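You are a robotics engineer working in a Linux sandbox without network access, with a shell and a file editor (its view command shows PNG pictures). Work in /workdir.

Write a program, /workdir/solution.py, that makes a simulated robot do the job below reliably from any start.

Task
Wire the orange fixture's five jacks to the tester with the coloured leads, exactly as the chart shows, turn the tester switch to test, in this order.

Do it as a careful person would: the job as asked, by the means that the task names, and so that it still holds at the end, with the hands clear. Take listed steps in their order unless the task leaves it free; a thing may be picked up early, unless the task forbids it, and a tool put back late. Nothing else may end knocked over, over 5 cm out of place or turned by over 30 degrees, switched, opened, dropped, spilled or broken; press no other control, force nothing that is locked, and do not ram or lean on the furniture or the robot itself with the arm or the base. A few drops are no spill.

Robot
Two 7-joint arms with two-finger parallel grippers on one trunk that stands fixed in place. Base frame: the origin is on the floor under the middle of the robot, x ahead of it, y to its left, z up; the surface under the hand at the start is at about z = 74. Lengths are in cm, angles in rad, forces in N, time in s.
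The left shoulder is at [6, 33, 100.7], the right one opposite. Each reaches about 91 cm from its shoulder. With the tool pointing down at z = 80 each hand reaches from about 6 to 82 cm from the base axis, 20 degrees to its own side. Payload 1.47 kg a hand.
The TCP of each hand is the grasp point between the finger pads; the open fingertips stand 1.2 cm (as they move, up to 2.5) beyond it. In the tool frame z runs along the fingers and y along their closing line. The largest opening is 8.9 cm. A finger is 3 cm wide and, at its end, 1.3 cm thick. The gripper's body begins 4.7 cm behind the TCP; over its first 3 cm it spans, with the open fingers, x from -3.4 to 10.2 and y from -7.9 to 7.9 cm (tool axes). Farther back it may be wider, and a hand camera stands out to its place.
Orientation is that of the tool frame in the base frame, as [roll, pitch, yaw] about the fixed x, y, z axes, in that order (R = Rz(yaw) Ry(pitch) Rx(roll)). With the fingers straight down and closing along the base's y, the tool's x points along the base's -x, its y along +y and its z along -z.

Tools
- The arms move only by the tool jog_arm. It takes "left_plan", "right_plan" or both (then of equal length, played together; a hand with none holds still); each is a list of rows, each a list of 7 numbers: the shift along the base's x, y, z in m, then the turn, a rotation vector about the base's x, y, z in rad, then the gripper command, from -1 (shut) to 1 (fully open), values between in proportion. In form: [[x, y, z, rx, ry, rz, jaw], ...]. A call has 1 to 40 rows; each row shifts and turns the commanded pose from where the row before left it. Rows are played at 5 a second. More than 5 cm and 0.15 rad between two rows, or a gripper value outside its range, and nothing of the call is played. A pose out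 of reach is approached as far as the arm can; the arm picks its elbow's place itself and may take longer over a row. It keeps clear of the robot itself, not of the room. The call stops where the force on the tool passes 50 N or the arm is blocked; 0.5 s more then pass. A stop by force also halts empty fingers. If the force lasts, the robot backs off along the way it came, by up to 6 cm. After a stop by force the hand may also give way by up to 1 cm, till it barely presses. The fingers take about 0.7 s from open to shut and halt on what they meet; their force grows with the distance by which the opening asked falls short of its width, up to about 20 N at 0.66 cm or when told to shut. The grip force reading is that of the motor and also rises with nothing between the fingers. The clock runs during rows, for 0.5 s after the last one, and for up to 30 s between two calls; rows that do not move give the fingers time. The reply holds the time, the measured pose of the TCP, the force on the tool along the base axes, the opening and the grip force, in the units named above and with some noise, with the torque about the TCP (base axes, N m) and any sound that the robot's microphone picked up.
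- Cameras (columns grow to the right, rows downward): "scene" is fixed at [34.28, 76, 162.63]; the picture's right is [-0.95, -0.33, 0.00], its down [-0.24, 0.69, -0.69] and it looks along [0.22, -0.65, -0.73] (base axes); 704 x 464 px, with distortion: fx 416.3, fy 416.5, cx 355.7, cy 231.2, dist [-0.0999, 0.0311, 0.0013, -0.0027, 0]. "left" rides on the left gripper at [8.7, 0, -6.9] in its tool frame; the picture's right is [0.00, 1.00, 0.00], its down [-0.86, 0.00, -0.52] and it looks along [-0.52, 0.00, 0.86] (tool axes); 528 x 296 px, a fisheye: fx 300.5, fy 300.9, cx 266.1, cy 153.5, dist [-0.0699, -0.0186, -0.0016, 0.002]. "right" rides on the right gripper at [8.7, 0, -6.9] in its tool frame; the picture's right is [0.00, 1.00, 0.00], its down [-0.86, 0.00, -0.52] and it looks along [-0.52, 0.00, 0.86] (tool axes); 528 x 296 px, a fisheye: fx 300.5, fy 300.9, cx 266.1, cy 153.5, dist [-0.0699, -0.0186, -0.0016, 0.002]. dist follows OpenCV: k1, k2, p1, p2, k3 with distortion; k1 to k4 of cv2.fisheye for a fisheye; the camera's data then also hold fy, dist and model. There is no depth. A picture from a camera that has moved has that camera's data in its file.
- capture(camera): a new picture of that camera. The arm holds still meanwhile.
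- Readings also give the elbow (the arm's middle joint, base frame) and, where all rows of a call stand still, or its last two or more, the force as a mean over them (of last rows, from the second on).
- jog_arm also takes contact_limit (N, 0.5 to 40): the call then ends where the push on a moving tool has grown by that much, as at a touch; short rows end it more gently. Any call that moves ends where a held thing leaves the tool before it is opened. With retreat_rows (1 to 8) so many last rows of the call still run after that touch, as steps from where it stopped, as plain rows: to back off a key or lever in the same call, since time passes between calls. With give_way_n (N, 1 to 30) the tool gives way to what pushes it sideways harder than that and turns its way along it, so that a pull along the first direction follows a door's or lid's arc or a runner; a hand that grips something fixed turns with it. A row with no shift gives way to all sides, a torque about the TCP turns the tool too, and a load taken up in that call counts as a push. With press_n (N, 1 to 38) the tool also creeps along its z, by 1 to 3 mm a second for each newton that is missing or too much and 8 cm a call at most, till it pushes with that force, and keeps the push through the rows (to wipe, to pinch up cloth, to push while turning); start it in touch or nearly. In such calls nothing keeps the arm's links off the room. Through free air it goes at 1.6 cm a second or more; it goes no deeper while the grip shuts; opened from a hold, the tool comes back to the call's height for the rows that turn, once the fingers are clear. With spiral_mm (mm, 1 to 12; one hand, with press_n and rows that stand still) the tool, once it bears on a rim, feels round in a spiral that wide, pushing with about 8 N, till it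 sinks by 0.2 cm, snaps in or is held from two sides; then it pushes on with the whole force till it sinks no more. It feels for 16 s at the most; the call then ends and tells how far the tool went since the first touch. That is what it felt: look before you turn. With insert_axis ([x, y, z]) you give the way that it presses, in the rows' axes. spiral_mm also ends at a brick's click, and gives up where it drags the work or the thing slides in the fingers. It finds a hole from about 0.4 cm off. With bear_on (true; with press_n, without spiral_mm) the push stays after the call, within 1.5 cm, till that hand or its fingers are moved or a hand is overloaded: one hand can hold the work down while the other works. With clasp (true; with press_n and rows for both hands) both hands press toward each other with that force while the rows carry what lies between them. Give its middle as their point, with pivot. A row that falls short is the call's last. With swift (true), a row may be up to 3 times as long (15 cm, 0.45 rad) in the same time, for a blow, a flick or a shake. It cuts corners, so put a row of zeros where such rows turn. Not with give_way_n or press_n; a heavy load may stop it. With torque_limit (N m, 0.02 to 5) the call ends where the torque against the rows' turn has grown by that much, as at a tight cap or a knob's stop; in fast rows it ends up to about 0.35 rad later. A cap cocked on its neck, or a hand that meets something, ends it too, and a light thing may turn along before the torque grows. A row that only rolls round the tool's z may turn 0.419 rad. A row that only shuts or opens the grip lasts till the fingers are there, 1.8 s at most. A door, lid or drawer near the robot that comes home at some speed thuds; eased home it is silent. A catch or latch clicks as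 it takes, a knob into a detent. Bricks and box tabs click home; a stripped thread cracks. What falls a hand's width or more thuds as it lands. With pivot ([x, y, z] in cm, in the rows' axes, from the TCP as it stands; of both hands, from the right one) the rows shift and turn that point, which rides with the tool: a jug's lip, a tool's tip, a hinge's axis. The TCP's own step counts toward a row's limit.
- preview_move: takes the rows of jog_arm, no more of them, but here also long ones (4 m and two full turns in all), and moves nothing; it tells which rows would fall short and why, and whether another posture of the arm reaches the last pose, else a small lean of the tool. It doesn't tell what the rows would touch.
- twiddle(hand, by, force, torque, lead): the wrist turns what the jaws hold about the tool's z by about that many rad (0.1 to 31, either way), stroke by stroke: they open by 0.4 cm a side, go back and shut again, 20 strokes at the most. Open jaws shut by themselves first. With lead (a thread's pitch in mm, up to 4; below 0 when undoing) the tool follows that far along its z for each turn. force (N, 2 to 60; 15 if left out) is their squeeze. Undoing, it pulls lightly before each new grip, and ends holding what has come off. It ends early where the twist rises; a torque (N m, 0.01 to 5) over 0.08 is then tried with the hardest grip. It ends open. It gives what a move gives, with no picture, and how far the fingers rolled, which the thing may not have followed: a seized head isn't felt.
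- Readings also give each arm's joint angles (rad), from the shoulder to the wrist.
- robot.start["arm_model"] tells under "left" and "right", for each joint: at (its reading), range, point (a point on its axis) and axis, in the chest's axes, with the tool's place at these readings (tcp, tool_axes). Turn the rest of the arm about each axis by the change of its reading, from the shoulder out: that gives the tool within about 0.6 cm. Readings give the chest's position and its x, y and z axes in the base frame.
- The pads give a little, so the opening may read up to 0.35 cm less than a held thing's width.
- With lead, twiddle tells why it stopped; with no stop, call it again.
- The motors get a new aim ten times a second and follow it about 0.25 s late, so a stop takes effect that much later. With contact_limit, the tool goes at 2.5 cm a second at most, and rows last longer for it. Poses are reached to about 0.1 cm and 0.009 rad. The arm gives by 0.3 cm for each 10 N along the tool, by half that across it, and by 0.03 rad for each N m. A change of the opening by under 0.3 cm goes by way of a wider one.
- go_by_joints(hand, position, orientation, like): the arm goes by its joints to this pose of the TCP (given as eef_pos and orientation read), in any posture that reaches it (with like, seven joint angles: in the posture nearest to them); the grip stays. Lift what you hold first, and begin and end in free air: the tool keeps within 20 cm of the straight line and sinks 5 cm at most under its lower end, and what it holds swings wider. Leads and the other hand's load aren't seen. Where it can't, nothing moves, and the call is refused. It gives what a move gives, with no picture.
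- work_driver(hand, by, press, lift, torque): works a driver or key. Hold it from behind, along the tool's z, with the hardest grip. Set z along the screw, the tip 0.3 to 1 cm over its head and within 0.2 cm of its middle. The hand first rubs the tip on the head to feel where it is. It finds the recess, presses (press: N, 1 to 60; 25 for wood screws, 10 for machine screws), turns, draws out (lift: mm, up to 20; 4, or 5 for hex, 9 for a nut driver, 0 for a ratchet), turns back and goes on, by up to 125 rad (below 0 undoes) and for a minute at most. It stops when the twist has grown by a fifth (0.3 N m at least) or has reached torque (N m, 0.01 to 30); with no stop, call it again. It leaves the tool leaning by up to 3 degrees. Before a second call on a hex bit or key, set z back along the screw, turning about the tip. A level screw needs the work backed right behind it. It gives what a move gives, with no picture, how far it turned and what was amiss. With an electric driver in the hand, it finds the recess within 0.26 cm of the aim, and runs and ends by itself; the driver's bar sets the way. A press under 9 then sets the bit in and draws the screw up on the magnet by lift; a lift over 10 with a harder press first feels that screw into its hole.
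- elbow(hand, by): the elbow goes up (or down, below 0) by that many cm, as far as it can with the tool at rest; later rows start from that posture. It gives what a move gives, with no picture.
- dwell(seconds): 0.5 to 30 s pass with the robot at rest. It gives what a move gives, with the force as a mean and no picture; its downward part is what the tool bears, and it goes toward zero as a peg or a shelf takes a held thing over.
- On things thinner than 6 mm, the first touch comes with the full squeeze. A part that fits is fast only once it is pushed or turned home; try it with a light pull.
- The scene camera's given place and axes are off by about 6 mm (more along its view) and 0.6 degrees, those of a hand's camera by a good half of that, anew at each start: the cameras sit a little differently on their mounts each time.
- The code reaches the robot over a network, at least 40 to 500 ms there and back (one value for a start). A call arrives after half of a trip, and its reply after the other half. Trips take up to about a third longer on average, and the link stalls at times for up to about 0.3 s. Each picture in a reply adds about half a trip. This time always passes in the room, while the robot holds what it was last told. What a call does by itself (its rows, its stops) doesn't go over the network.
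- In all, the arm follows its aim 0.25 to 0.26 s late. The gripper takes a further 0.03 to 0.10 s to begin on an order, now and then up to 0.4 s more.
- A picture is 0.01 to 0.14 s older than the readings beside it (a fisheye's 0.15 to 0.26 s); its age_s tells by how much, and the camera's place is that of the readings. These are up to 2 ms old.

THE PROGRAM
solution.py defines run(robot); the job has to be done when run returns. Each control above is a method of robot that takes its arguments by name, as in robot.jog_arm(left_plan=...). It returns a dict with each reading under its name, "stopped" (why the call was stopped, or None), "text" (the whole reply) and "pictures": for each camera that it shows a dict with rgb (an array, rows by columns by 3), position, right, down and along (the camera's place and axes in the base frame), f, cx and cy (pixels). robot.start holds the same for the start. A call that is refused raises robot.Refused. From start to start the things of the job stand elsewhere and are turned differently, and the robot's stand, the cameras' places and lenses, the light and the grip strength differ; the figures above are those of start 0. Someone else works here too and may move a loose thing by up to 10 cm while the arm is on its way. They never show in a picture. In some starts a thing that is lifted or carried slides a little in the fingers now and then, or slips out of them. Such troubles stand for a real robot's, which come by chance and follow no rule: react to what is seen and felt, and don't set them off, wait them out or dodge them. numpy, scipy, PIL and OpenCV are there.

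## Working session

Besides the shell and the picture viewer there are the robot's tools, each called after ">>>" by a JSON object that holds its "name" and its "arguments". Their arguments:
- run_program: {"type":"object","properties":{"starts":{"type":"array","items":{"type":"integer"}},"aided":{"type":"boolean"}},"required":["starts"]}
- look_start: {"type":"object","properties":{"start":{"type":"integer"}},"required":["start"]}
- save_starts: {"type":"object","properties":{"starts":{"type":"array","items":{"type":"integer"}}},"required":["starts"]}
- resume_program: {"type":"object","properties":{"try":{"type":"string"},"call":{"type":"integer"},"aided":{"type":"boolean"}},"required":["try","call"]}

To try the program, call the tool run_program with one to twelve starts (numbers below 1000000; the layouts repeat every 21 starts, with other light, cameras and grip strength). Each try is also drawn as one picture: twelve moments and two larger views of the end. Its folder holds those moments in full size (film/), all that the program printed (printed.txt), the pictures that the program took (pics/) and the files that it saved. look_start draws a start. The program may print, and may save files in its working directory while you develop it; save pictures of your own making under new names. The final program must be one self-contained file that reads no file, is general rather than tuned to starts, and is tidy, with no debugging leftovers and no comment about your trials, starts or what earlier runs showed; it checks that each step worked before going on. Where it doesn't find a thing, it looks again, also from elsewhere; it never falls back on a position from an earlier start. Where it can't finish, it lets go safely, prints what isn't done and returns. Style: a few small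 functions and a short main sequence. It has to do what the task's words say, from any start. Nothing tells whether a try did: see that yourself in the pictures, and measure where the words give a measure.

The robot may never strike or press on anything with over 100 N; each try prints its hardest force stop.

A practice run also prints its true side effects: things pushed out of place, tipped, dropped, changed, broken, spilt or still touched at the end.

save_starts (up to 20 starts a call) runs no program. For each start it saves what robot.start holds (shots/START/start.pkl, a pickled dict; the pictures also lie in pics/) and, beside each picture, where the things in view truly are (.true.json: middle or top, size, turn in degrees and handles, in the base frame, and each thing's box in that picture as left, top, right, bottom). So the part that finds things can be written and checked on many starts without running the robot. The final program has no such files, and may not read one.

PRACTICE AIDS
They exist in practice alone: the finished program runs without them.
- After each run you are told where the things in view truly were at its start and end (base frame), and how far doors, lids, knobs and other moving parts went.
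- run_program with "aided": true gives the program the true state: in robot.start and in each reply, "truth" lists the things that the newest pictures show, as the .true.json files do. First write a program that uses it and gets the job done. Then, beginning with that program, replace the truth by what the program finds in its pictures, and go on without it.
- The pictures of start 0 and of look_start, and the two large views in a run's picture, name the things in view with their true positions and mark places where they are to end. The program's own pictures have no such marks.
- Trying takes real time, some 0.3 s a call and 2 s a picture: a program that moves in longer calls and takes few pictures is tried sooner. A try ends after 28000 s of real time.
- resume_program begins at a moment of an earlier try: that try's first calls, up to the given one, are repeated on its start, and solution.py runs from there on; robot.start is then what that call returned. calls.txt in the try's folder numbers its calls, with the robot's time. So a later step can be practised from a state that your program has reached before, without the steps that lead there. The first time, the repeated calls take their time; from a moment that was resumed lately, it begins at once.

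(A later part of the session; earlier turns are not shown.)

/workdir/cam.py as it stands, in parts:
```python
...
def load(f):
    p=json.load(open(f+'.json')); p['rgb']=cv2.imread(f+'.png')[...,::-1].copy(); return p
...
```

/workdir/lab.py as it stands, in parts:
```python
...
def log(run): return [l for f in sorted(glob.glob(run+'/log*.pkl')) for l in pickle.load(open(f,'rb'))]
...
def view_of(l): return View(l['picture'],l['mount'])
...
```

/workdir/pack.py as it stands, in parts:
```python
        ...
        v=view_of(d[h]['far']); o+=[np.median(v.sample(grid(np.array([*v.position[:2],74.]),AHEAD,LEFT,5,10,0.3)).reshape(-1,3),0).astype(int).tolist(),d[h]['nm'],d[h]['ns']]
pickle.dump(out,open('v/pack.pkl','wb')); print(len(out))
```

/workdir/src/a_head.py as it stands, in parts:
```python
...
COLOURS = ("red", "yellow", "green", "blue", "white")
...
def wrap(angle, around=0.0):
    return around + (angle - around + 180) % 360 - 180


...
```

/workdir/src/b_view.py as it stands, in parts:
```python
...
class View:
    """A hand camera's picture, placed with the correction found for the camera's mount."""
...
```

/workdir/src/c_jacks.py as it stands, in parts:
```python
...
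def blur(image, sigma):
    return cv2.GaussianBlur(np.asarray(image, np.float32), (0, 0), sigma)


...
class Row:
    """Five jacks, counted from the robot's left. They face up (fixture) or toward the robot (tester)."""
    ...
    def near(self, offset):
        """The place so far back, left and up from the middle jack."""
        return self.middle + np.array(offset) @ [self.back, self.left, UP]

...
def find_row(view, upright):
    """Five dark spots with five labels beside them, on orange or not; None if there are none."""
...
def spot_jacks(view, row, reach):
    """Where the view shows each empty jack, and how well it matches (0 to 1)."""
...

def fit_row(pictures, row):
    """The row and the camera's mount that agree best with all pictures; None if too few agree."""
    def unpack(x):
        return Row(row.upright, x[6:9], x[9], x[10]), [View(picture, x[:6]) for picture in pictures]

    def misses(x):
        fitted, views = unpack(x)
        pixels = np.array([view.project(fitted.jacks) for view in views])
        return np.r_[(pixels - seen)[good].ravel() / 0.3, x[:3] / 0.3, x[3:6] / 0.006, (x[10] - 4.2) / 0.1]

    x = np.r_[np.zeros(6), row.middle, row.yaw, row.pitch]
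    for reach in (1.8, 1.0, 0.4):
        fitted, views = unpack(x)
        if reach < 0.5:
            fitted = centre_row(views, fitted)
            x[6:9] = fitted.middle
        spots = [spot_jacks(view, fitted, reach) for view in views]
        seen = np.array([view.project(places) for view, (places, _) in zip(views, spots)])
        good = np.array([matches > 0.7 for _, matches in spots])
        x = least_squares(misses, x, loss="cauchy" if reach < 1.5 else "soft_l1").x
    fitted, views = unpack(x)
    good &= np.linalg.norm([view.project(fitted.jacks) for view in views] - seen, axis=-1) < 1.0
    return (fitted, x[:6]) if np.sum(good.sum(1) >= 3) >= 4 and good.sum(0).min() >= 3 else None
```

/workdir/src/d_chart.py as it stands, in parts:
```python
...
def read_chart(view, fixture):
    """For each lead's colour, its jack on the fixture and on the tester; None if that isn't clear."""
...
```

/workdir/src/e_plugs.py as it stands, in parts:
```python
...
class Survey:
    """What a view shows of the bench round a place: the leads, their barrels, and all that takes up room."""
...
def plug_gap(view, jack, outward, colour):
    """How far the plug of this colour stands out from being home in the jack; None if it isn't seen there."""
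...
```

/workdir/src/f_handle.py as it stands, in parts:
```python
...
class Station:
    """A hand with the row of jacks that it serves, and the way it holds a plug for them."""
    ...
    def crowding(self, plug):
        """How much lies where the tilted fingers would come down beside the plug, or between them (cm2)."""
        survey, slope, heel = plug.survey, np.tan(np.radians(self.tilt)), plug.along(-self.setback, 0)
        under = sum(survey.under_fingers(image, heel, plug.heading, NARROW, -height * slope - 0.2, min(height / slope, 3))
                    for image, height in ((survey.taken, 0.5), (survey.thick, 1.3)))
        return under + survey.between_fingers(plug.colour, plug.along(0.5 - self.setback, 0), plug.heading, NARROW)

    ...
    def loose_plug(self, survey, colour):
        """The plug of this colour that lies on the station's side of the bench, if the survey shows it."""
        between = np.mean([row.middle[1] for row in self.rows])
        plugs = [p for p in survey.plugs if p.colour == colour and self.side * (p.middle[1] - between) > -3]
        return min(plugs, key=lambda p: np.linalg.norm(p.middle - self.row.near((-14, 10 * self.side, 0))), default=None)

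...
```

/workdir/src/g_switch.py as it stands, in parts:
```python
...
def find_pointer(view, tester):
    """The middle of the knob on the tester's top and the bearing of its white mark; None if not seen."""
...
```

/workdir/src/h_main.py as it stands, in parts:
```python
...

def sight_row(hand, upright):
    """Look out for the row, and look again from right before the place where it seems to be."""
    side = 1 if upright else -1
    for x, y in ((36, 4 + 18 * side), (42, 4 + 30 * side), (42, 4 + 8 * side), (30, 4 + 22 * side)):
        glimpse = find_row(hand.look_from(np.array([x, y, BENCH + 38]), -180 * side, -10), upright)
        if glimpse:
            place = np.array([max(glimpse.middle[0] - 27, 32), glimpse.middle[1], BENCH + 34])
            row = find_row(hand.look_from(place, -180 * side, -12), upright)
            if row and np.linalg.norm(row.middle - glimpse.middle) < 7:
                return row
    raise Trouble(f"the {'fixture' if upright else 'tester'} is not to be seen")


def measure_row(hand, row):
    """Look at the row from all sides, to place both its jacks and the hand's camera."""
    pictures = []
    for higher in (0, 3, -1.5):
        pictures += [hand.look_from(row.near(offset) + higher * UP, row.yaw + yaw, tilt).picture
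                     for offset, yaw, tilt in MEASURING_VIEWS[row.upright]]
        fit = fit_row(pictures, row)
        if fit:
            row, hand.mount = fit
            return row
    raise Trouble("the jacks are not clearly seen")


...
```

```bash
cd /workdir && cat > t12.py <<'EOF'
from lab import *
import inspect
src=open('src/c_jacks.py').read(); src=src[src.index('def fit_row'):].replace("    return (fitted, x[:6]) if","    print(good.sum(0),good.sum(1),fitted.middle,end=' | ')\n    return (fitted, x[:6]) if"); exec(src)
L=log('runs/034_start114'); l=[l for l in L if l['tag']=='sight_row' and l['hand']=='right'][0]
r=find_row(view_of(l),False); f=fit_row([l['picture'] for l in L if l['tag']=='measure_row' and l['hand']=='right'],r); print()
L=log('runs/026_start98')
for l in L:
    r=find_row(view_of(l),l['hand']=='left'); print(l['hand'],r and (r.middle,r.yaw))
P=pickle.load(open('v/pack.pkl','rb'))
for run,d in list(P.items())[::3]:
    for h in('left','right'):
        fit_row([l['picture'] for l in d[h]['measure']],find_row(view_of(d[h]['sight']),h=='left'))
    print()
EOF
timeout 400 python3 t12.py
```

```text
[5 5 5 4 2] [5 5 3 4 4] [62.66  2.98 77.85] | 
right (array([67.99, -6.78, 77.8 ]), 0)
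left (array([67.4 , 20.84, 78.3 ]), 0)
left (array([67.43, 21.01, 78.3 ]), 0)
left None
left (array([67.44, 20.73, 78.3 ]), 0)
[5 5 5 5 5] [5 5 5 5 5] [62.06 10.91 78.29] | [3 5 5 5 4] [5 5 4 4 4] [ 62.46 -16.88  77.84] | 
[5 5 5 5 5] [5 5 5 5 5] [67.18 20.93 78.22] | [3 5 5 5 5] [5 5 5 4 4] [67.52 -7.08 77.82] | 
[5 5 5 5 5] [5 5 5 5 5] [67.   21.1  78.29] | [3 5 5 5 4] [5 5 4 4 4] [67.7  -6.83 77.73] | 
[5 5 5 5 5] [5 5 5 5 5] [67.03 20.92 78.32] | [3 5 5 5 4] [5 5 4 4 4] [67.46 -6.95 77.8 ] | 
[5 5 5 5 5] [5 5 5 5 5] [62.04 30.94 78.33] | [3 5 5 5 5] [5 5 5 4 4] [62.5   3.11 77.85] | 
[5 5 5 5 5] [5 5 5 5 5] [67.17 21.   78.28] | [3 5 5 5 5] [5 5 5 4 4] [67.53 -7.09 77.86] | 
[5 5 5 5 5] [5 5 5 5 5] [67.21 21.02 78.25] | [3 5 5 5 5] [5 5 5 4 4] [67.6  -7.1  77.83] | 
[5 5 5 5 4] [5 5 5 5 4] [67.14 20.94 78.3 ] | [3 5 5 5 4] [5 5 4 4 4] [67.45 -6.94 77.88] | 
[5 5 5 5 5] [5 5 5 5 5] [67.11 20.93 78.23] | [3 5 5 5 4] [5 5 4 4 4] [67.45 -7.02 77.82] | 
[5 5 5 5 5] [5 5 5 5 5] [67.08 20.95 78.28] | [3 5 5 5 5] [5 5 5 4 4] [67.46 -6.94 77.83] | 
[5 5 5 5 5] [5 5 5 5 5] [67.09 21.12 78.32] | [3 5 5 5 5] [5 5 5 4 4] [67.72 -6.98 77.81] | 
[5 5 5 5 5] [5 5 5 5 5] [67.09 20.93 78.27] | [3 5 5 5 4] [5 5 4 4 4] [67.5  -6.98 77.84] | 
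```

```bash
cd /workdir && sed -i 's/and good.sum(0).min() >= 3 else/and good.sum(0).min() >= 2 else/' src/c_jacks.py && cat > stress.py <<'EOF'
from lab import *
import sys,collections
P=pickle.load(open('v/pack.pkl','rb')); rng=np.random.default_rng(0)
def lin(f): return lambda i:255*np.clip(f((i/255)**2.2),0,1)**(1/2.2)
AUG=dict(none=lambda i:i,dark=lambda i:0.7*i,bright=lambda i:1.2*i,warm=lambda i:i*[1.06,1,0.92],cold=lambda i:i*[0.93,1,1.06],
 pale=lambda i:0.8*i+0.2*i.mean(-1,keepdims=True),soft=lambda i:blur(i,0.9),grain=lambda i:i+rng.normal(0,6,i.shape))
def pic(l,a):
    p=dict(l['picture']); p['rgb']=np.clip(AUG[a](np.float32(p['rgb'])),0,255).astype(np.uint8); return p
chart=dict(red=(0,1),yellow=(1,3),green=(2,0),blue=(3,4),white=(4,2))
what=sys.argv[1].split(','); runs=list(P)[::int(sys.argv[2])]; augs=sys.argv[3].split(',') if len(sys.argv)>3 else list(AUG)
bad=collections.defaultdict(list)
for run in runs:
    d=P[run]; rows=[Row(*r) for r in d['rows']]; ref={}
    for a in augs:
        for h in('left','right'):
            row=[r for r in rows if r.upright==(h=='left')][0]; D=d[h]; V=lambda l:View(pic(l,a),l['mount']); name=run[9:]+h[0]
            if 'row' in what:
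                r=find_row(V(D['sight']),h=='left')
                if r is None or np.linalg.norm(r.middle-row.middle)>2: bad['row',a].append(name+('-' if r is None else '!%.0f'%np.linalg.norm(r.middle-row.middle)))
            if 'fit' in what:
                f=fit_row([pic(l,a) for l in D['measure']],Row(row.upright,row.middle+[0.7,-0.4,0],row.yaw+1))
                if f is None or np.linalg.norm(f[0].middle-row.middle)>0.12: bad['fit',a].append(name+('-' if f is None else '!%.2f'%np.linalg.norm(f[0].middle-row.middle)))
            if 'chart' in what and h=='left':
                c=read_chart(V(D['chart'][0]),row)
                if c!=chart: bad['chart',a].append(name+('-' if c is None else '!'))
            if 'switch' in what and D['switch']:
                f=find_pointer(V(D['switch'][0]),row)
                if f is None or abs(f[1]-45)>6 or np.linalg.norm((f[0]-row.near((5.2,0,0)))[:2])>0.35: bad['switch',a].append(name+('-' if f is None else '!'))
            if 'check' in what:
                v=V(D['check']); e=V(D['empty']); m=spot_jacks(e,row,0.2)[1]
                if m.min()<0.9: bad['empty',a].append(name+' %.2f'%m.min())
                if spot_jacks(v,row,0.2)[1].max()>0.88: bad['full',a].append(name)
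                for c in COLOURS:
                    j=row.jacks[chart[c][h=='right']]; g=plug_gap(v,j,-row.inward,c); g0=ref.setdefault((h,c),g)
                    if g0 is not None and (g is None or abs(g-g0)>0.11): bad['gap',a].append(name+c[0]+('-' if g is None else '!%.2f'%(g-g0)))
                    if plug_gap(e,j,-row.inward,c) is not None: bad['ghost',a].append(name+c[0])
            if 'plugs' in what:
                for k,l in(('far',D['far']),('close',D['close'][0])):
                    v=V(l); S=Survey(v,rows,v.position,*((18,22) if k=='far' else (12,12))); st=Station(None,row,rows,{c:0 for c in COLOURS})
                    for c in COLOURS:
                        p=st.loose_plug(S,c); p0,c0=ref.setdefault((h,k,c),(p,p and st.crowding(p)))
                        if k=='close' and (p0 is None or np.linalg.norm((p0.middle-v.position)[:2])>3): continue
                        if p0 and not p: bad[k,a].append(name+c[0]+'-')
                        elif p0 and (np.linalg.norm(p.middle-p0.middle)>(0.12 if k=='close' else 0.5) or abs(wrap(p.heading-p0.heading))>(4 if k=='close' else 12)): bad[k,a].append(name+c[0]+'!%.2f/%d'%(np.linalg.norm(p.middle-p0.middle),wrap(p.heading-p0.heading)))
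                        elif p0 and k=='close' and c0<0.1 and st.crowding(p)>0.25: bad['crowd',a].append(name+c[0])
for k in sorted(bad): print(k,len(bad[k]),' '.join(bad[k][:14]))
print(len(runs),'runs')
EOF
(timeout 560 python3 stress.py row,chart,switch,check 1 > v/s1.txt 2>&1 &) ; timeout 560 python3 stress.py plugs 1 > v/s2.txt 2>&1; sleep 5; cat v/s1.txt v/s2.txt
```

```text
('close', 'dark') 1 96lg-
('close', 'warm') 1 68lw-
('crowd', 'cold') 1 96lg
('far', 'bright') 6 46ly- 56rb- 68ly- 78ly- 109rb- 113rg-
('far', 'cold') 25 46ly- 55lb- 59lb- 70lb- 70rb- 72lb- 78ry- 104lb- 104rb- 86rb- 89ly- 95rb- 99ly!0.48/-12 104lb-
('far', 'grain') 3 86lb!0.02/178 104rb- 105rb-
('far', 'pale') 1 46ly-
('far', 'soft') 32 46rb- 56rg- 60lg- 60rb- 66rg- 68ly- 69rg- 70lb- 70rb- 72lb- 72rg- 78rg- 100lg- 100rg-
('far', 'warm') 8 68ly- 69rg- 78ly- 104lg- 89rg- 92rg- 110rg- 113rg-
35 runs
```

```bash
cd /workdir; ls; cat v/s1.txt; wc -l src/*.py; ps aux | grep stress | head
```

```text
ba.py
base.py
bench.py
build.sh
cam.py
ck.py
cs.py
dev.py
dv.py
e1.py
e2.py
e3.py
e4.py
e5.py
e6.py
e7.py
e8.py
ed.py
fk.py
hk.py
kin.py
lab.py
lay.py
mont.py
pack.py
pics
qq.py
res.py
rows.pkl
runs
seg.sh
shots
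show.py
sn.py
solution.py
src
src_026
start0
stress.py
sum.sh
t1.py
t10.py
t11.py
t12.py
t2.py
t3.py
t4.py
t5.py
t6.py
t7.py
t8.py
t9.py
torture.py
tr.sh
v
x1.py
x2.py
x3.py
   50 src/a_head.py
  129 src/b_view.py
  106 src/c_jacks.py
   67 src/d_chart.py
  134 src/e_plugs.py
  249 src/f_handle.py
   53 src/g_switch.py
  178 src/h_main.py
  966 total
agent     2594  0.0  0.0   7696  3268 ?        S    19:14   0:00 timeout 560 python3 stress.py row,chart,switch,check 1
agent     2628  0.0  0.0   4320  2644 ?        S    19:21   0:00 grep stress
```

```bash
cd /workdir; cat src/a_head.py src/b_view.py src/c_jacks.py
```

```text
"""Wire the fixture to the tester as the chart shows, then turn the tester's switch to TEST.

Lengths are in cm and angles in degrees. A hand's attitude is a yaw (the bearing of its camera
side) and a tilt (how far the fingers lean from straight down toward that side).
"""
from collections import Counter
from contextlib import suppress

import cv2
import numpy as np
from scipy.optimize import least_squares, linear_sum_assignment
from scipy.spatial.transform import Rotation

AHEAD, LEFT, UP = np.eye(3)
BENCH = 74.0
CAMERA = np.array([8.68, 0.0, -6.95])   # the hand camera, in the tool frame
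HEEL = np.array([-1.5, 0.0, 2.52])      # the fingertips' edge away from the camera
TIPS = np.array([0.0, 0.0, 2.52])       # the middle of the fingertips
FULL_OPENING = 8.88
RADIUS, BARREL, PIN = 0.6, 2.8, 1.4     # a plug's radius, and the lengths of its barrel and pin
# Boxes, as their lowest and highest corners: round the middle jack (back, left, up), and in the tool frame
FIXTURE_SHAPE = [((-4.2, -12.5, -6), (5.2, 12.5, -2.4)), ((-1, -12.2, -6), (1, 12.2, 0))]
TESTER_SHAPE = [((0, -11.8, -6), (12, 11.8, 4.7))]
HAND_SHAPE = [((-1.5, -2.3, 1.3), (1.5, 2.3, 2.52)), ((-1.5, -2.7, -1), (1.5, 2.7, 1.3)), ((-2, -5.2, -4.7), (2, 5.2, -1)),
              ((-3.6, -5.3, -9), (10.2, 5.3, -4.7))]
LETTERS = "ABCDE"
COLOURS = ("red", "yellow", "green", "blue", "white")
HUES = {"red": (-4, 12), "orange": (21, 14), "yellow": (52, 18), "green": (125, 28), "blue": (223, 13)}


class Trouble(Exception):
    """A step did not work."""


def bearing(angle):
    return np.array([np.cos(np.radians(angle)), np.sin(np.radians(angle)), 0.0])


def angle_of(vector):
    return np.degrees(np.arctan2(vector[1], vector[0]))


def wrap(angle, around=0.0):
    return around + (angle - around + 180) % 360 - 180


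def attitude(yaw, tilt):
    return Rotation.from_euler("xyz", [180, -tilt, yaw], degrees=True).as_matrix()


# ---------------------------------------------------------------- cameras and arms

class View:
    """A hand camera's picture, placed with the correction found for the camera's mount."""

    def __init__(self, picture, mount=np.zeros(6)):
        self.picture = picture
        given = np.array([picture["right"], picture["down"], picture["along"]], float)
        self.position = np.array(picture["position"], float) + mount[:3] @ given
        self.axes = Rotation.from_rotvec(mount[3:]).as_matrix().T @ given

    def project(self, points):
        p = self.picture
        x, y, z = np.moveaxis((points - self.position) @ self.axes.T, -1, 0)
        radius = np.maximum(np.hypot(x, y), 1e-9)
        theta = np.minimum(np.arctan2(radius, z), 1.4)
        scale = theta * np.polyval([*p["dist"][::-1], 1.0], theta ** 2) / radius
        return np.stack([p["cx"] + p["f"] * x * scale, p["cy"] + p["fy"] * y * scale], -1)

    def sample(self, points):
        """The colours seen at a grid of points; black outside the picture."""
        pixels = self.project(points).astype(np.float32)
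        rgb = np.asarray(self.picture["rgb"], np.float32)
        return cv2.remap(rgb, pixels[..., 0], pixels[..., 1], cv2.INTER_LINEAR)


def grid(centre, first, second, half_first, half_second, step):
    """Points on a plane: rows go along the first direction, columns along the second."""
    a, b = (np.arange(-round(h / step), round(h / step) + 1) * step for h in (half_first, half_second))
    return centre + a[:, None, None] * first + b[None, :, None] * second


class Hand:
    """One arm with its gripper and camera. Its yaw counts whole turns, as the wrist does."""

    def __init__(self, robot, name, yaw):
        self.robot, self.name, self.yaw = robot, name, yaw
        self.opening = FULL_OPENING
        self.mount = np.zeros(6)
        self.offset = np.zeros(3)   # from the arm's readings to the place that its camera reports
        self.stray = np.zeros(3)    # by how much the hand stands off the place that it was sent to
        self.heard = ""             # the sounds picked up since this was last cleared
        self.note(robot.start)

    def note(self, reply):
        self.reply = reply
        self.heard += str(reply.get("heard") or "")
        roll, pitch, yaw = self.reading("orientation")
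        self.turn = Rotation.from_euler("xyz", [roll, pitch, yaw]).as_matrix()
        self.yaw, self.tilt = wrap(np.degrees(yaw), self.yaw), -np.degrees(pitch)
        return reply

    def reading(self, what):
        return np.array(self.reply[f"{self.name}_{what}"])

    def where(self, point=np.zeros(3)):
        """Where a point of the tool frame is now."""
        return self.reading("eef_pos") + self.offset + self.turn @ point

    def jog(self, steps, **options):
        jaw = float(np.clip(2 * self.opening / FULL_OPENING - 1, -1, 1))
        rows = [[float(v) for v in step] + [jaw] for step in steps]
        reply = self.note(self.robot.jog_arm(**{f"{self.name}_plan": rows}, **options))
        if reply["stopped"]:
            self.stray = np.zeros(3)
        return reply

    def move(self, goal, yaw=None, tilt=None, point=np.zeros(3), pace=3.5, **options):
        """Take a point of the tool straight to the goal, or with a limit as far as the way is free."""
        start, angles = self.where(point) - self.stray, np.array([self.yaw, self.tilt])
        change = np.array([self.yaw if yaw is None else yaw, self.tilt if tilt is None else tilt]) - angles
        roll = Rotation.from_matrix(self.turn @ attitude(*angles).T).as_rotvec()
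        swing = np.radians(np.hypot(*change)) + np.linalg.norm(roll)
        way = np.linalg.norm(goal - start) + swing * np.linalg.norm(point)
        count = int(np.ceil(max(way / pace, swing / 0.125, 1)))
        steps, place, turn = [], start - self.turn @ point, self.turn
        for part in np.arange(1, count + 1) / count:
            next_turn = Rotation.from_rotvec((1 - part) * roll).as_matrix() @ attitude(*(angles + part * change))
            next_place = start + part * (goal - start) - next_turn @ point
            steps.append([*(next_place - place) / 100, *Rotation.from_matrix(next_turn @ turn.T).as_rotvec()])
            place, turn = next_place, next_turn
        for first in range(0, count, 20):
            stopped = self.jog(steps[first:first + 20], **options)["stopped"]
            if stopped and not {"contact_limit", "torque_limit"} & set(options):
                raise Trouble(f"the {self.name} hand was {stopped.split(';')[0]}")
            if stopped:
                return False
        miss = self.where(point) - goal
        self.stray = 0.6 * miss * (np.linalg.norm(miss) < 0.7)
        return True

    def settle(self, goal, yaw, tilt, point, **options):
        """Move slowly to the goal, and aim anew till the hand is close to it or touches something."""
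        for _ in range(4):
            if not self.move(goal, yaw, tilt, point, pace=0.5, **options) or np.abs(self.where(point) - goal).max() < 0.13:
                break

    def ease_shoulder(self, like):
        """If the shoulder has turned far, bring the arm's joints near to these angles, high over the bench."""
        if self.reading("joint angles")[0] > 1.7:
            self.rise(25)
            with suppress(self.robot.Refused):
                self.note(self.robot.go_by_joints(hand=self.name, position=self.reading("eef_pos").tolist(),
                                                  orientation=self.reading("orientation").tolist(), like=like))

    def grip(self, opening):
        self.opening = opening
        self.jog([[0] * 6] * 2)

    def rise(self, height):
        """Take the fingertips straight up to this height over the bench."""
        tips = self.where(TIPS)
        if tips[2] < BENCH + height - 0.5:
            self.move(np.array([*tips[:2], BENCH + height]), point=TIPS)

    def look(self):
        self.note(self.robot.dwell(seconds=0.5))
        picture = self.robot.capture(camera=self.name)["pictures"][self.name]
        self.offset += 0.5 * (np.array(picture["position"]) - self.where(CAMERA))
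        return View(picture, self.mount)

    def look_from(self, place, yaw, tilt):
        """Take the camera to this place and look, with the fingers open to be out of the way."""
        self.rise(13)
        self.opening = FULL_OPENING
        self.move(place, yaw, tilt, CAMERA)
        return self.look()


# ---------------------------------------------------------------- finding the jacks

def blur(image, sigma):
    return cv2.GaussianBlur(np.asarray(image, np.float32), (0, 0), sigma)


def shifted(image, offset):
    """The image as seen from so many rows and columns farther on."""
    return cv2.warpAffine(image, np.float32([[1, 0, -offset[1]], [0, 1, -offset[0]]]), image.shape[1::-1])


def tinted(rgb, colour, saturation=0.35):
    """Where the picture has this hue."""
    hue, strength, value = cv2.split(cv2.cvtColor(np.float32(rgb), cv2.COLOR_RGB2HSV))
    middle, spread = HUES[colour]
    return (np.abs(wrap(hue - middle)) < spread) & (strength > saturation) & (value > 60)


def peak(scores):
    return np.unravel_index(np.argmax(scores), scores.shape)


class Row:
    """Five jacks, counted from the robot's left. They face up (fixture) or toward the robot (tester)."""

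    def __init__(self, upright, middle, yaw, pitch=4.2):
        self.upright, self.middle, self.yaw, self.pitch = upright, np.array(middle), yaw, pitch
        self.back, self.left = bearing(yaw), bearing(yaw + 90)
        self.inward = -UP if upright else self.back
        self.jacks = self.middle + np.outer(2 - np.arange(5), self.left) * pitch

    def near(self, offset):
        """The place so far back, left and up from the middle jack."""
        return self.middle + np.array(offset) @ [self.back, self.left, UP]

    def covers(self, points, margin=0.0):
        """Which points lie in the fixture or the tester, or within the margin of it."""
        local = (points - self.middle) @ np.array([self.back, self.left, UP]).T
        return np.any([np.all((local > np.array(low) - margin) & (local < np.array(high) + margin), -1)
                       for low, high in (FIXTURE_SHAPE if self.upright else TESTER_SHAPE)], 0)


def find_row(view, upright):
    """Five dark spots with five labels beside them, on orange or not; None if there are none."""
    step = 0.2
    below = np.array([*view.position[:2], BENCH + 3.5])
    points = grid(below + 26 * AHEAD, AHEAD, LEFT, 24, 40, step)
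    rgb = view.sample(points)
    orange, shades = blur(tinted(rgb, "orange", 0.3), 1.5 / step), np.log(rgb.max(-1) + 15)
    spots = blur(shades, 1.1 / step) - blur(shades, 0.45 / step)
    best, row = 0.35, None
    for yaw in range(-40, 41, 2):
        back, pitch = bearing(yaw) / step, bearing(yaw + 90) * 4.2 / step
        rows = (np.min([shifted(spots, k * pitch) for k in range(-2, 3)], 0)
                - np.max([shifted(spots, (k + 0.5) * pitch) for k in range(-2, 2)], 0))
        labels = np.max([shifted(rows, (-d if upright else d) * back) for d in np.arange(2, 4.5, 0.25)], 0)
        rim = np.mean([shifted(orange, k * pitch + 3.5 * back) for k in range(-2, 3)], 0)
        scores = (rows + 0.5 * np.minimum(rows, labels)) * ((rim > 0.15) == upright)
        if scores.max() > best:
            best, row = scores.max(), Row(upright, points[peak(scores)] + (1.5 * bearing(yaw) + 0.8 * UP if upright else 0.3 * UP), yaw)
    return row


def spot_jacks(view, row, reach):
    """Where the view shows each empty jack, and how well it matches (0 to 1)."""
    step = 0.025
    half, radius = (0.4, 0.22) if row.upright else (1.1, 0.87)
    across = np.cross(row.inward, row.left)
    pattern = blur(np.linalg.norm(grid(0, across, row.left, half, half, step), axis=-1) > radius, 0.08 / step)
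    scores = [cv2.matchTemplate(view.sample(grid(jack, across, row.left, half + reach, half + reach, step)).min(-1),
                                pattern, cv2.TM_CCOEFF_NORMED) for jack in row.jacks]
    offsets = grid(0, across, row.left, reach, reach, step)
    common = offsets[peak(blur(np.sum(np.maximum(scores, 0) ** 3, 0), 0.12 / step))]
    near = np.linalg.norm(offsets - common, axis=-1) < 0.35
    return row.jacks + [offsets[peak(s * near)] for s in scores], np.array([np.max(s * near) for s in scores])


def centre_row(views, row):
    """The row, moved by whole pitches to where the views show all of its five jacks."""
    rows = [Row(row.upright, row.near((0, k * row.pitch, 0)), row.yaw, row.pitch) for k in range(-2, 3)]
    return max(rows, key=lambda moved: sum(np.sum(spot_jacks(view, moved, 0.4)[1] ** 3) for view in views))


def fit_row(pictures, row):
    """The row and the camera's mount that agree best with all pictures; None if too few agree."""
    def unpack(x):
        return Row(row.upright, x[6:9], x[9], x[10]), [View(picture, x[:6]) for picture in pictures]

    def misses(x):
        fitted, views = unpack(x)
        pixels = np.array([view.project(fitted.jacks) for view in views])
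        return np.r_[(pixels - seen)[good].ravel() / 0.3, x[:3] / 0.3, x[3:6] / 0.006, (x[10] - 4.2) / 0.1]

    x = np.r_[np.zeros(6), row.middle, row.yaw, row.pitch]
    for reach in (1.8, 1.0, 0.4):
        fitted, views = unpack(x)
        if reach < 0.5:
            fitted = centre_row(views, fitted)
            x[6:9] = fitted.middle
        spots = [spot_jacks(view, fitted, reach) for view in views]
        seen = np.array([view.project(places) for view, (places, _) in zip(views, spots)])
        good = np.array([matches > 0.7 for _, matches in spots])
        x = least_squares(misses, x, loss="cauchy" if reach < 1.5 else "soft_l1").x
    fitted, views = unpack(x)
    good &= np.linalg.norm([view.project(fitted.jacks) for view in views] - seen, axis=-1) < 1.0
    return (fitted, x[:6]) if np.sum(good.sum(1) >= 3) >= 4 and good.sum(0).min() >= 2 else None
```

```bash
cd /workdir; cat src/d_chart.py src/e_plugs.py
```

```text
# ---------------------------------------------------------------- reading the chart

def patches(mask, least):
    """The (column, row) pixels of each connected patch, the largest first."""
    count, labels, stats, _ = cv2.connectedComponentsWithStats(np.uint8(mask))
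    large = sorted((k for k in range(1, count) if stats[k, 4] >= least), key=lambda k: -stats[k, 4])
    return [np.float32(np.argwhere(labels == k)[:, ::-1]) for k in large]


def stripe_ends(rgb, colour):
    """The left and right end of the chart's stripe of this colour, if it is seen."""
    for pixels in patches(cv2.morphologyEx(np.uint8(tinted(rgb, colour)), cv2.MORPH_OPEN, np.ones((5, 5))), 500):
        middle = pixels.mean(0)
        axis = np.linalg.svd(pixels - middle, full_matrices=False)[2][0]
        axis *= np.sign(axis[0])
        along = (pixels - middle) @ axis
        if np.ptp(along) ** 2 > 7 * len(pixels) and axis[0] > 0.8:
            return middle + np.outer(np.percentile(along, [0.5, 99.5]), axis)
    return None


def letter_scores(grey):
    """How well the dark mark in a box matches each of the tester's letters."""
    def trimmed(ink):
        x, y, width, height = cv2.boundingRect(patches(ink > 0.5, 0)[0])
        return blur(cv2.resize(np.float32(ink[y:y + height, x:x + width]), (24, 32)), 1.5).ravel()

    paper, black = np.percentile(grey, [70, 2])
    if black > 0.75 * paper:
        return np.zeros(len(LETTERS))
    mark = trimmed(np.clip((paper - grey) / (paper - black), 0, 1))
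    fonts = [cv2.putText(np.zeros((120, 120), np.uint8), letter, (20, 100), cv2.FONT_HERSHEY_SIMPLEX, 3.5, 1, 13)
             for letter in LETTERS]
    return np.array([np.corrcoef(mark, trimmed(font))[0, 1] for font in fonts])


def read_chart(view, fixture):
    """For each lead's colour, its jack on the fixture and on the tester; None if that isn't clear."""
    rise = np.cos(0.4) * UP + np.sin(0.4) * fixture.back
    rgb = view.sample(grid(fixture.middle + 14 * fixture.back + 9 * UP, -rise, -fixture.left, 20, 34, 0.1))
    ends = {colour: stripe_ends(rgb, colour) for colour in COLOURS if colour != "white"}
    if any(pair is None for pair in ends.values()):
        return None
    starts = np.array([left for left, _ in ends.values()])
    length = np.median([right - left for left, right in ends.values()], 0)
    boxes = [p.mean(0) for p in patches(cv2.erode(np.uint8(tinted(rgb, "orange")), np.ones((3, 3))), 400)]
    boxes = sorted((b for b in boxes if np.linalg.norm(starts - 0.15 * length - b, axis=1).min()
                    < 0.3 * np.linalg.norm(length)), key=lambda b: b[1])
    if len(boxes) != 5:
        return None
    lines = {colour: int(np.argmin(np.linalg.norm(left - 0.15 * length - boxes, axis=1)))
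             for colour, (left, _) in ends.items()}
    if len(set(lines.values())) != 4:
        return None
    layout = np.float32([(x, 40 * line + 26) for line in lines.values() for x in (0, 170)])
    to_picture, _ = cv2.findHomography(layout, np.float32(list(ends.values())).reshape(-1, 2), cv2.RANSAC, 4)
    if to_picture is None:
        return None
    sheet = cv2.warpPerspective(rgb.mean(-1), to_picture, (230, 200), flags=cv2.INTER_LINEAR | cv2.WARP_INVERSE_MAP)
    scores = np.array([letter_scores(sheet[40 * line + 4:40 * line + 36, 177:215]) for line in range(5)])
    letters = linear_sum_assignment(-scores)[1]
    if np.sum((scores.argmax(1) == letters) & (scores.max(1) > 0.75)) < 4:
        return None
    lines["white"] = (set(range(5)) - set(lines.values())).pop()
    return {colour: (line, int(letters[line])) for colour, line in lines.items()}




# ---------------------------------------------------------------- finding the plugs

def disc(size):
    return cv2.getStructuringElement(cv2.MORPH_ELLIPSE, (size, size))


def lead_mask(rgb, colour):
    """Where a picture with 0.1 cm pixels shows a lead of this colour."""
    if colour == "white":
        strength = blur(rgb.min(-1), 0.7)
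        ground = np.maximum(cv2.morphologyEx(strength, cv2.MORPH_OPEN, disc(21)), cv2.medianBlur(np.uint8(strength), 61))
        likely = (strength > 0.7 * rgb.max(-1)) & (strength > 1.2 * ground + 20)
    else:
        likely = tinted(rgb, colour, 0.4 if colour == "blue" else 0.28)
        strength, ground = blur(np.ptp(rgb, axis=-1) * likely, 0.7), 0
    return np.uint8(likely & (2 * strength > ground + cv2.dilate(strength, disc(7))))


class Plug:
    """A loose plug: the middle of its barrel, the bearing of its pin, and the survey that shows it."""

    def __init__(self, colour, middle, heading, survey):
        self.colour, self.middle, self.heading, self.survey = colour, middle, heading, survey

    def along(self, distance, height):
        """The place on its line so far toward the pin, at this height over the bench."""
        return self.middle + distance * bearing(self.heading) + (height - RADIUS) * UP

    def spot(self, distance):
        """The place and heading of its lead so far toward the pin, following the cable; None if hidden."""
        if distance > -4:
            return self.along(distance, RADIUS), self.heading
        ways = self.survey.points[self.survey.leads[self.colour] > 0] - self.middle
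        ways = ways[(np.abs(np.linalg.norm(ways, axis=1) + distance) < 1.5) & (ways @ bearing(self.heading) < 0)]
        if len(ways) < 60:
            return None
        _, spread, axes = np.linalg.svd(ways - ways.mean(0), full_matrices=False)
        heading = angle_of(-axes[0] * np.sign(axes[0] @ ways.mean(0)))
        return (self.middle + ways.mean(0), heading) if spread[1] < 0.3 * spread[0] else None


class Survey:
    """What a view shows of the bench round a place: the leads, their barrels, and all that takes up room."""

    def __init__(self, view, rows, centre, half_depth, half_width):
        self.view = view
        self.points = grid(np.array([*centre[:2], BENCH + RADIUS]), AHEAD, LEFT, half_depth, half_width, 0.1)
        self.rgb = view.sample(self.points)
        self.leads = {colour: lead_mask(self.rgb, colour) for colour in COLOURS}
        sight = (view.position - self.points) / (view.position[2] - BENCH)
        built = np.any([row.covers(self.points + h * sight) for row in rows for h in (0, 1.2, 3, 7.5)], 0)
        self.leads["white"][built] = 0
        self.thick = np.zeros(built.shape, np.uint8)
        self.plugs = [plug for colour in COLOURS for plug in self.find_plugs(colour)]
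        for plug in self.plugs:
            ends = [np.int32((plug.along(d, 0) - self.points[0, 0])[1::-1] / 0.1 + 0.5) for d in (-2.2, 2.6)]
            cv2.line(self.thick, *map(tuple, np.array(ends).tolist()), 1, 5)
        ground = np.float32(cv2.medianBlur(np.uint8(self.rgb), 61))
        odd = np.abs(blur(self.rgb, 0.8) - ground).max(-1) > 15 + 0.35 * ground.mean(-1)
        self.taken = np.any([odd, self.thick, *self.leads.values()], 0) & ~built
        self.built = built

    def cable(self, colour):
        """The places on the open bench that long stretches of the lead of this colour cover."""
        mask = self.leads[colour] & ~self.built
        mask &= cv2.blur(np.float32(mask), (21, 21)) > 0.08
        stretches = [np.int32(p) for p in patches(cv2.dilate(mask, disc(13)), 0) if np.hypot(*np.ptp(p, axis=0)) > 70]
        if not stretches:
            raise Trouble(f"the {colour} lead is not to be seen")
        columns, rows = np.concatenate(stretches).T
        return self.points[rows, columns][mask[rows, columns] > 0]

    def others(self, colour):
        return np.uint8(np.any([self.leads[c] for c in COLOURS if c != colour], 0))

    def at(self, image, places):
        """The values of one of the survey's images at these places."""
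        cells = np.rint((places - self.points[0, 0])[..., :2] / 0.1).astype(int)
        cells = np.clip(cells, 0, np.array(image.shape[:2]) - 1)
        return image[cells[..., 0], cells[..., 1]]

    def strip(self, image, place, heading, start, end, half_width):
        """An image's values on a strip that runs along a heading, from and to so far beyond a place."""
        along, across = bearing(heading), bearing(heading + 90)
        return self.at(image, grid(place + (start + end) / 2 * along, along, across, (end - start) / 2, half_width, 0.1))

    def under_fingers(self, image, place, heading, opening, start=-1.7, end=1.7):
        """How much of a mask lies under two fingers that stand on both sides of a place (cm2)."""
        sides = [place + side * (opening / 2 + 0.7) * bearing(heading + 90) for side in (-1, 1)]
        return sum(self.strip(image, side, heading, start, end, 0.7).sum() for side in sides) / 100

    def between_fingers(self, colour, place, heading, opening):
        """How much of the other leads' cables they would catch there (cm2)."""
        return self.strip(self.others(colour) > self.thick, place, heading, -1.5, 1.5, opening / 2).sum() / 100

    def find_plugs(self, colour):
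        """The barrels of this colour that have a black boot and a thin cable behind them."""
        lead, value, found = self.leads[colour], self.rgb.max(-1), []
        others = cv2.dilate(self.others(colour), disc(5))
        glints = disc(3 if colour == "white" else 7)
        whole = cv2.morphologyEx(lead, cv2.MORPH_CLOSE, glints) | cv2.morphologyEx(lead, cv2.MORPH_CLOSE, disc(13)) & others
        barrels = cv2.morphologyEx(whole, cv2.MORPH_OPEN, disc(7))
        self.thick |= barrels
        for pixels in patches(barrels, 170):
            sides = cv2.minAreaRect(pixels)[1]
            if not (20 < max(sides) < 36 and 8.5 < min(sides) < 18):
                continue
            axis = np.linalg.svd(pixels - pixels.mean(0), full_matrices=False)[2][0]
            middle, end = self.points[0, 0] + 0.1 * np.array([*pixels.mean(0)[::-1], 0]), -max(sides) / 20 - 0.25
            for heading in (angle_of(axis[::-1]), angle_of(-axis[::-1])):
                shade, covered = (self.strip(image, middle, heading, end - 0.5, end, 0.2).mean() for image in (value, others))
                cable, wide = (self.strip(mask, middle, heading, end - 3, end - 1, 0.8).any(1).mean() for mask in (lead, barrels))
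                dark = shade < 0.55 * self.strip(value, middle, heading, -1, 1, 0.3).mean()
                if cable - wide > (0.3 if dark else 0.6) and (dark or covered > 0.3):
                    found.append(Plug(colour, middle, heading, self))
        return found


def plug_gap(view, jack, outward, colour):
    """How far the plug of this colour stands out from being home in the jack; None if it isn't seen there."""
    across = np.cross(outward, view.position - jack)
    across /= np.linalg.norm(across)
    step, first = 0.05, 1.0
    strip = grid(jack + 0.38 * np.cross(across, outward) + (first + 2) * outward, outward, across, 2, 0.2, step)
    rgb = view.sample(strip).mean(1, keepdims=True)
    value = rgb.max(-1)[:, 0]
    coloured = (rgb.min(-1) > 0.7 * rgb.max(-1) if colour == "white" else tinted(rgb, colour, 0.25))[:, 0]
    drop, edge = max((value[k - 5:k].mean() - value[k + 1:k + 6].mean(), k) for k in range(26, 70))
    barrel = slice(edge - 24, edge - 4)
    if coloured[barrel].mean() > 0.7 and value[edge + 4:edge + 11].mean() < 0.55 * np.median(value[barrel]):
        return first + step * edge - BARREL
    return None
```

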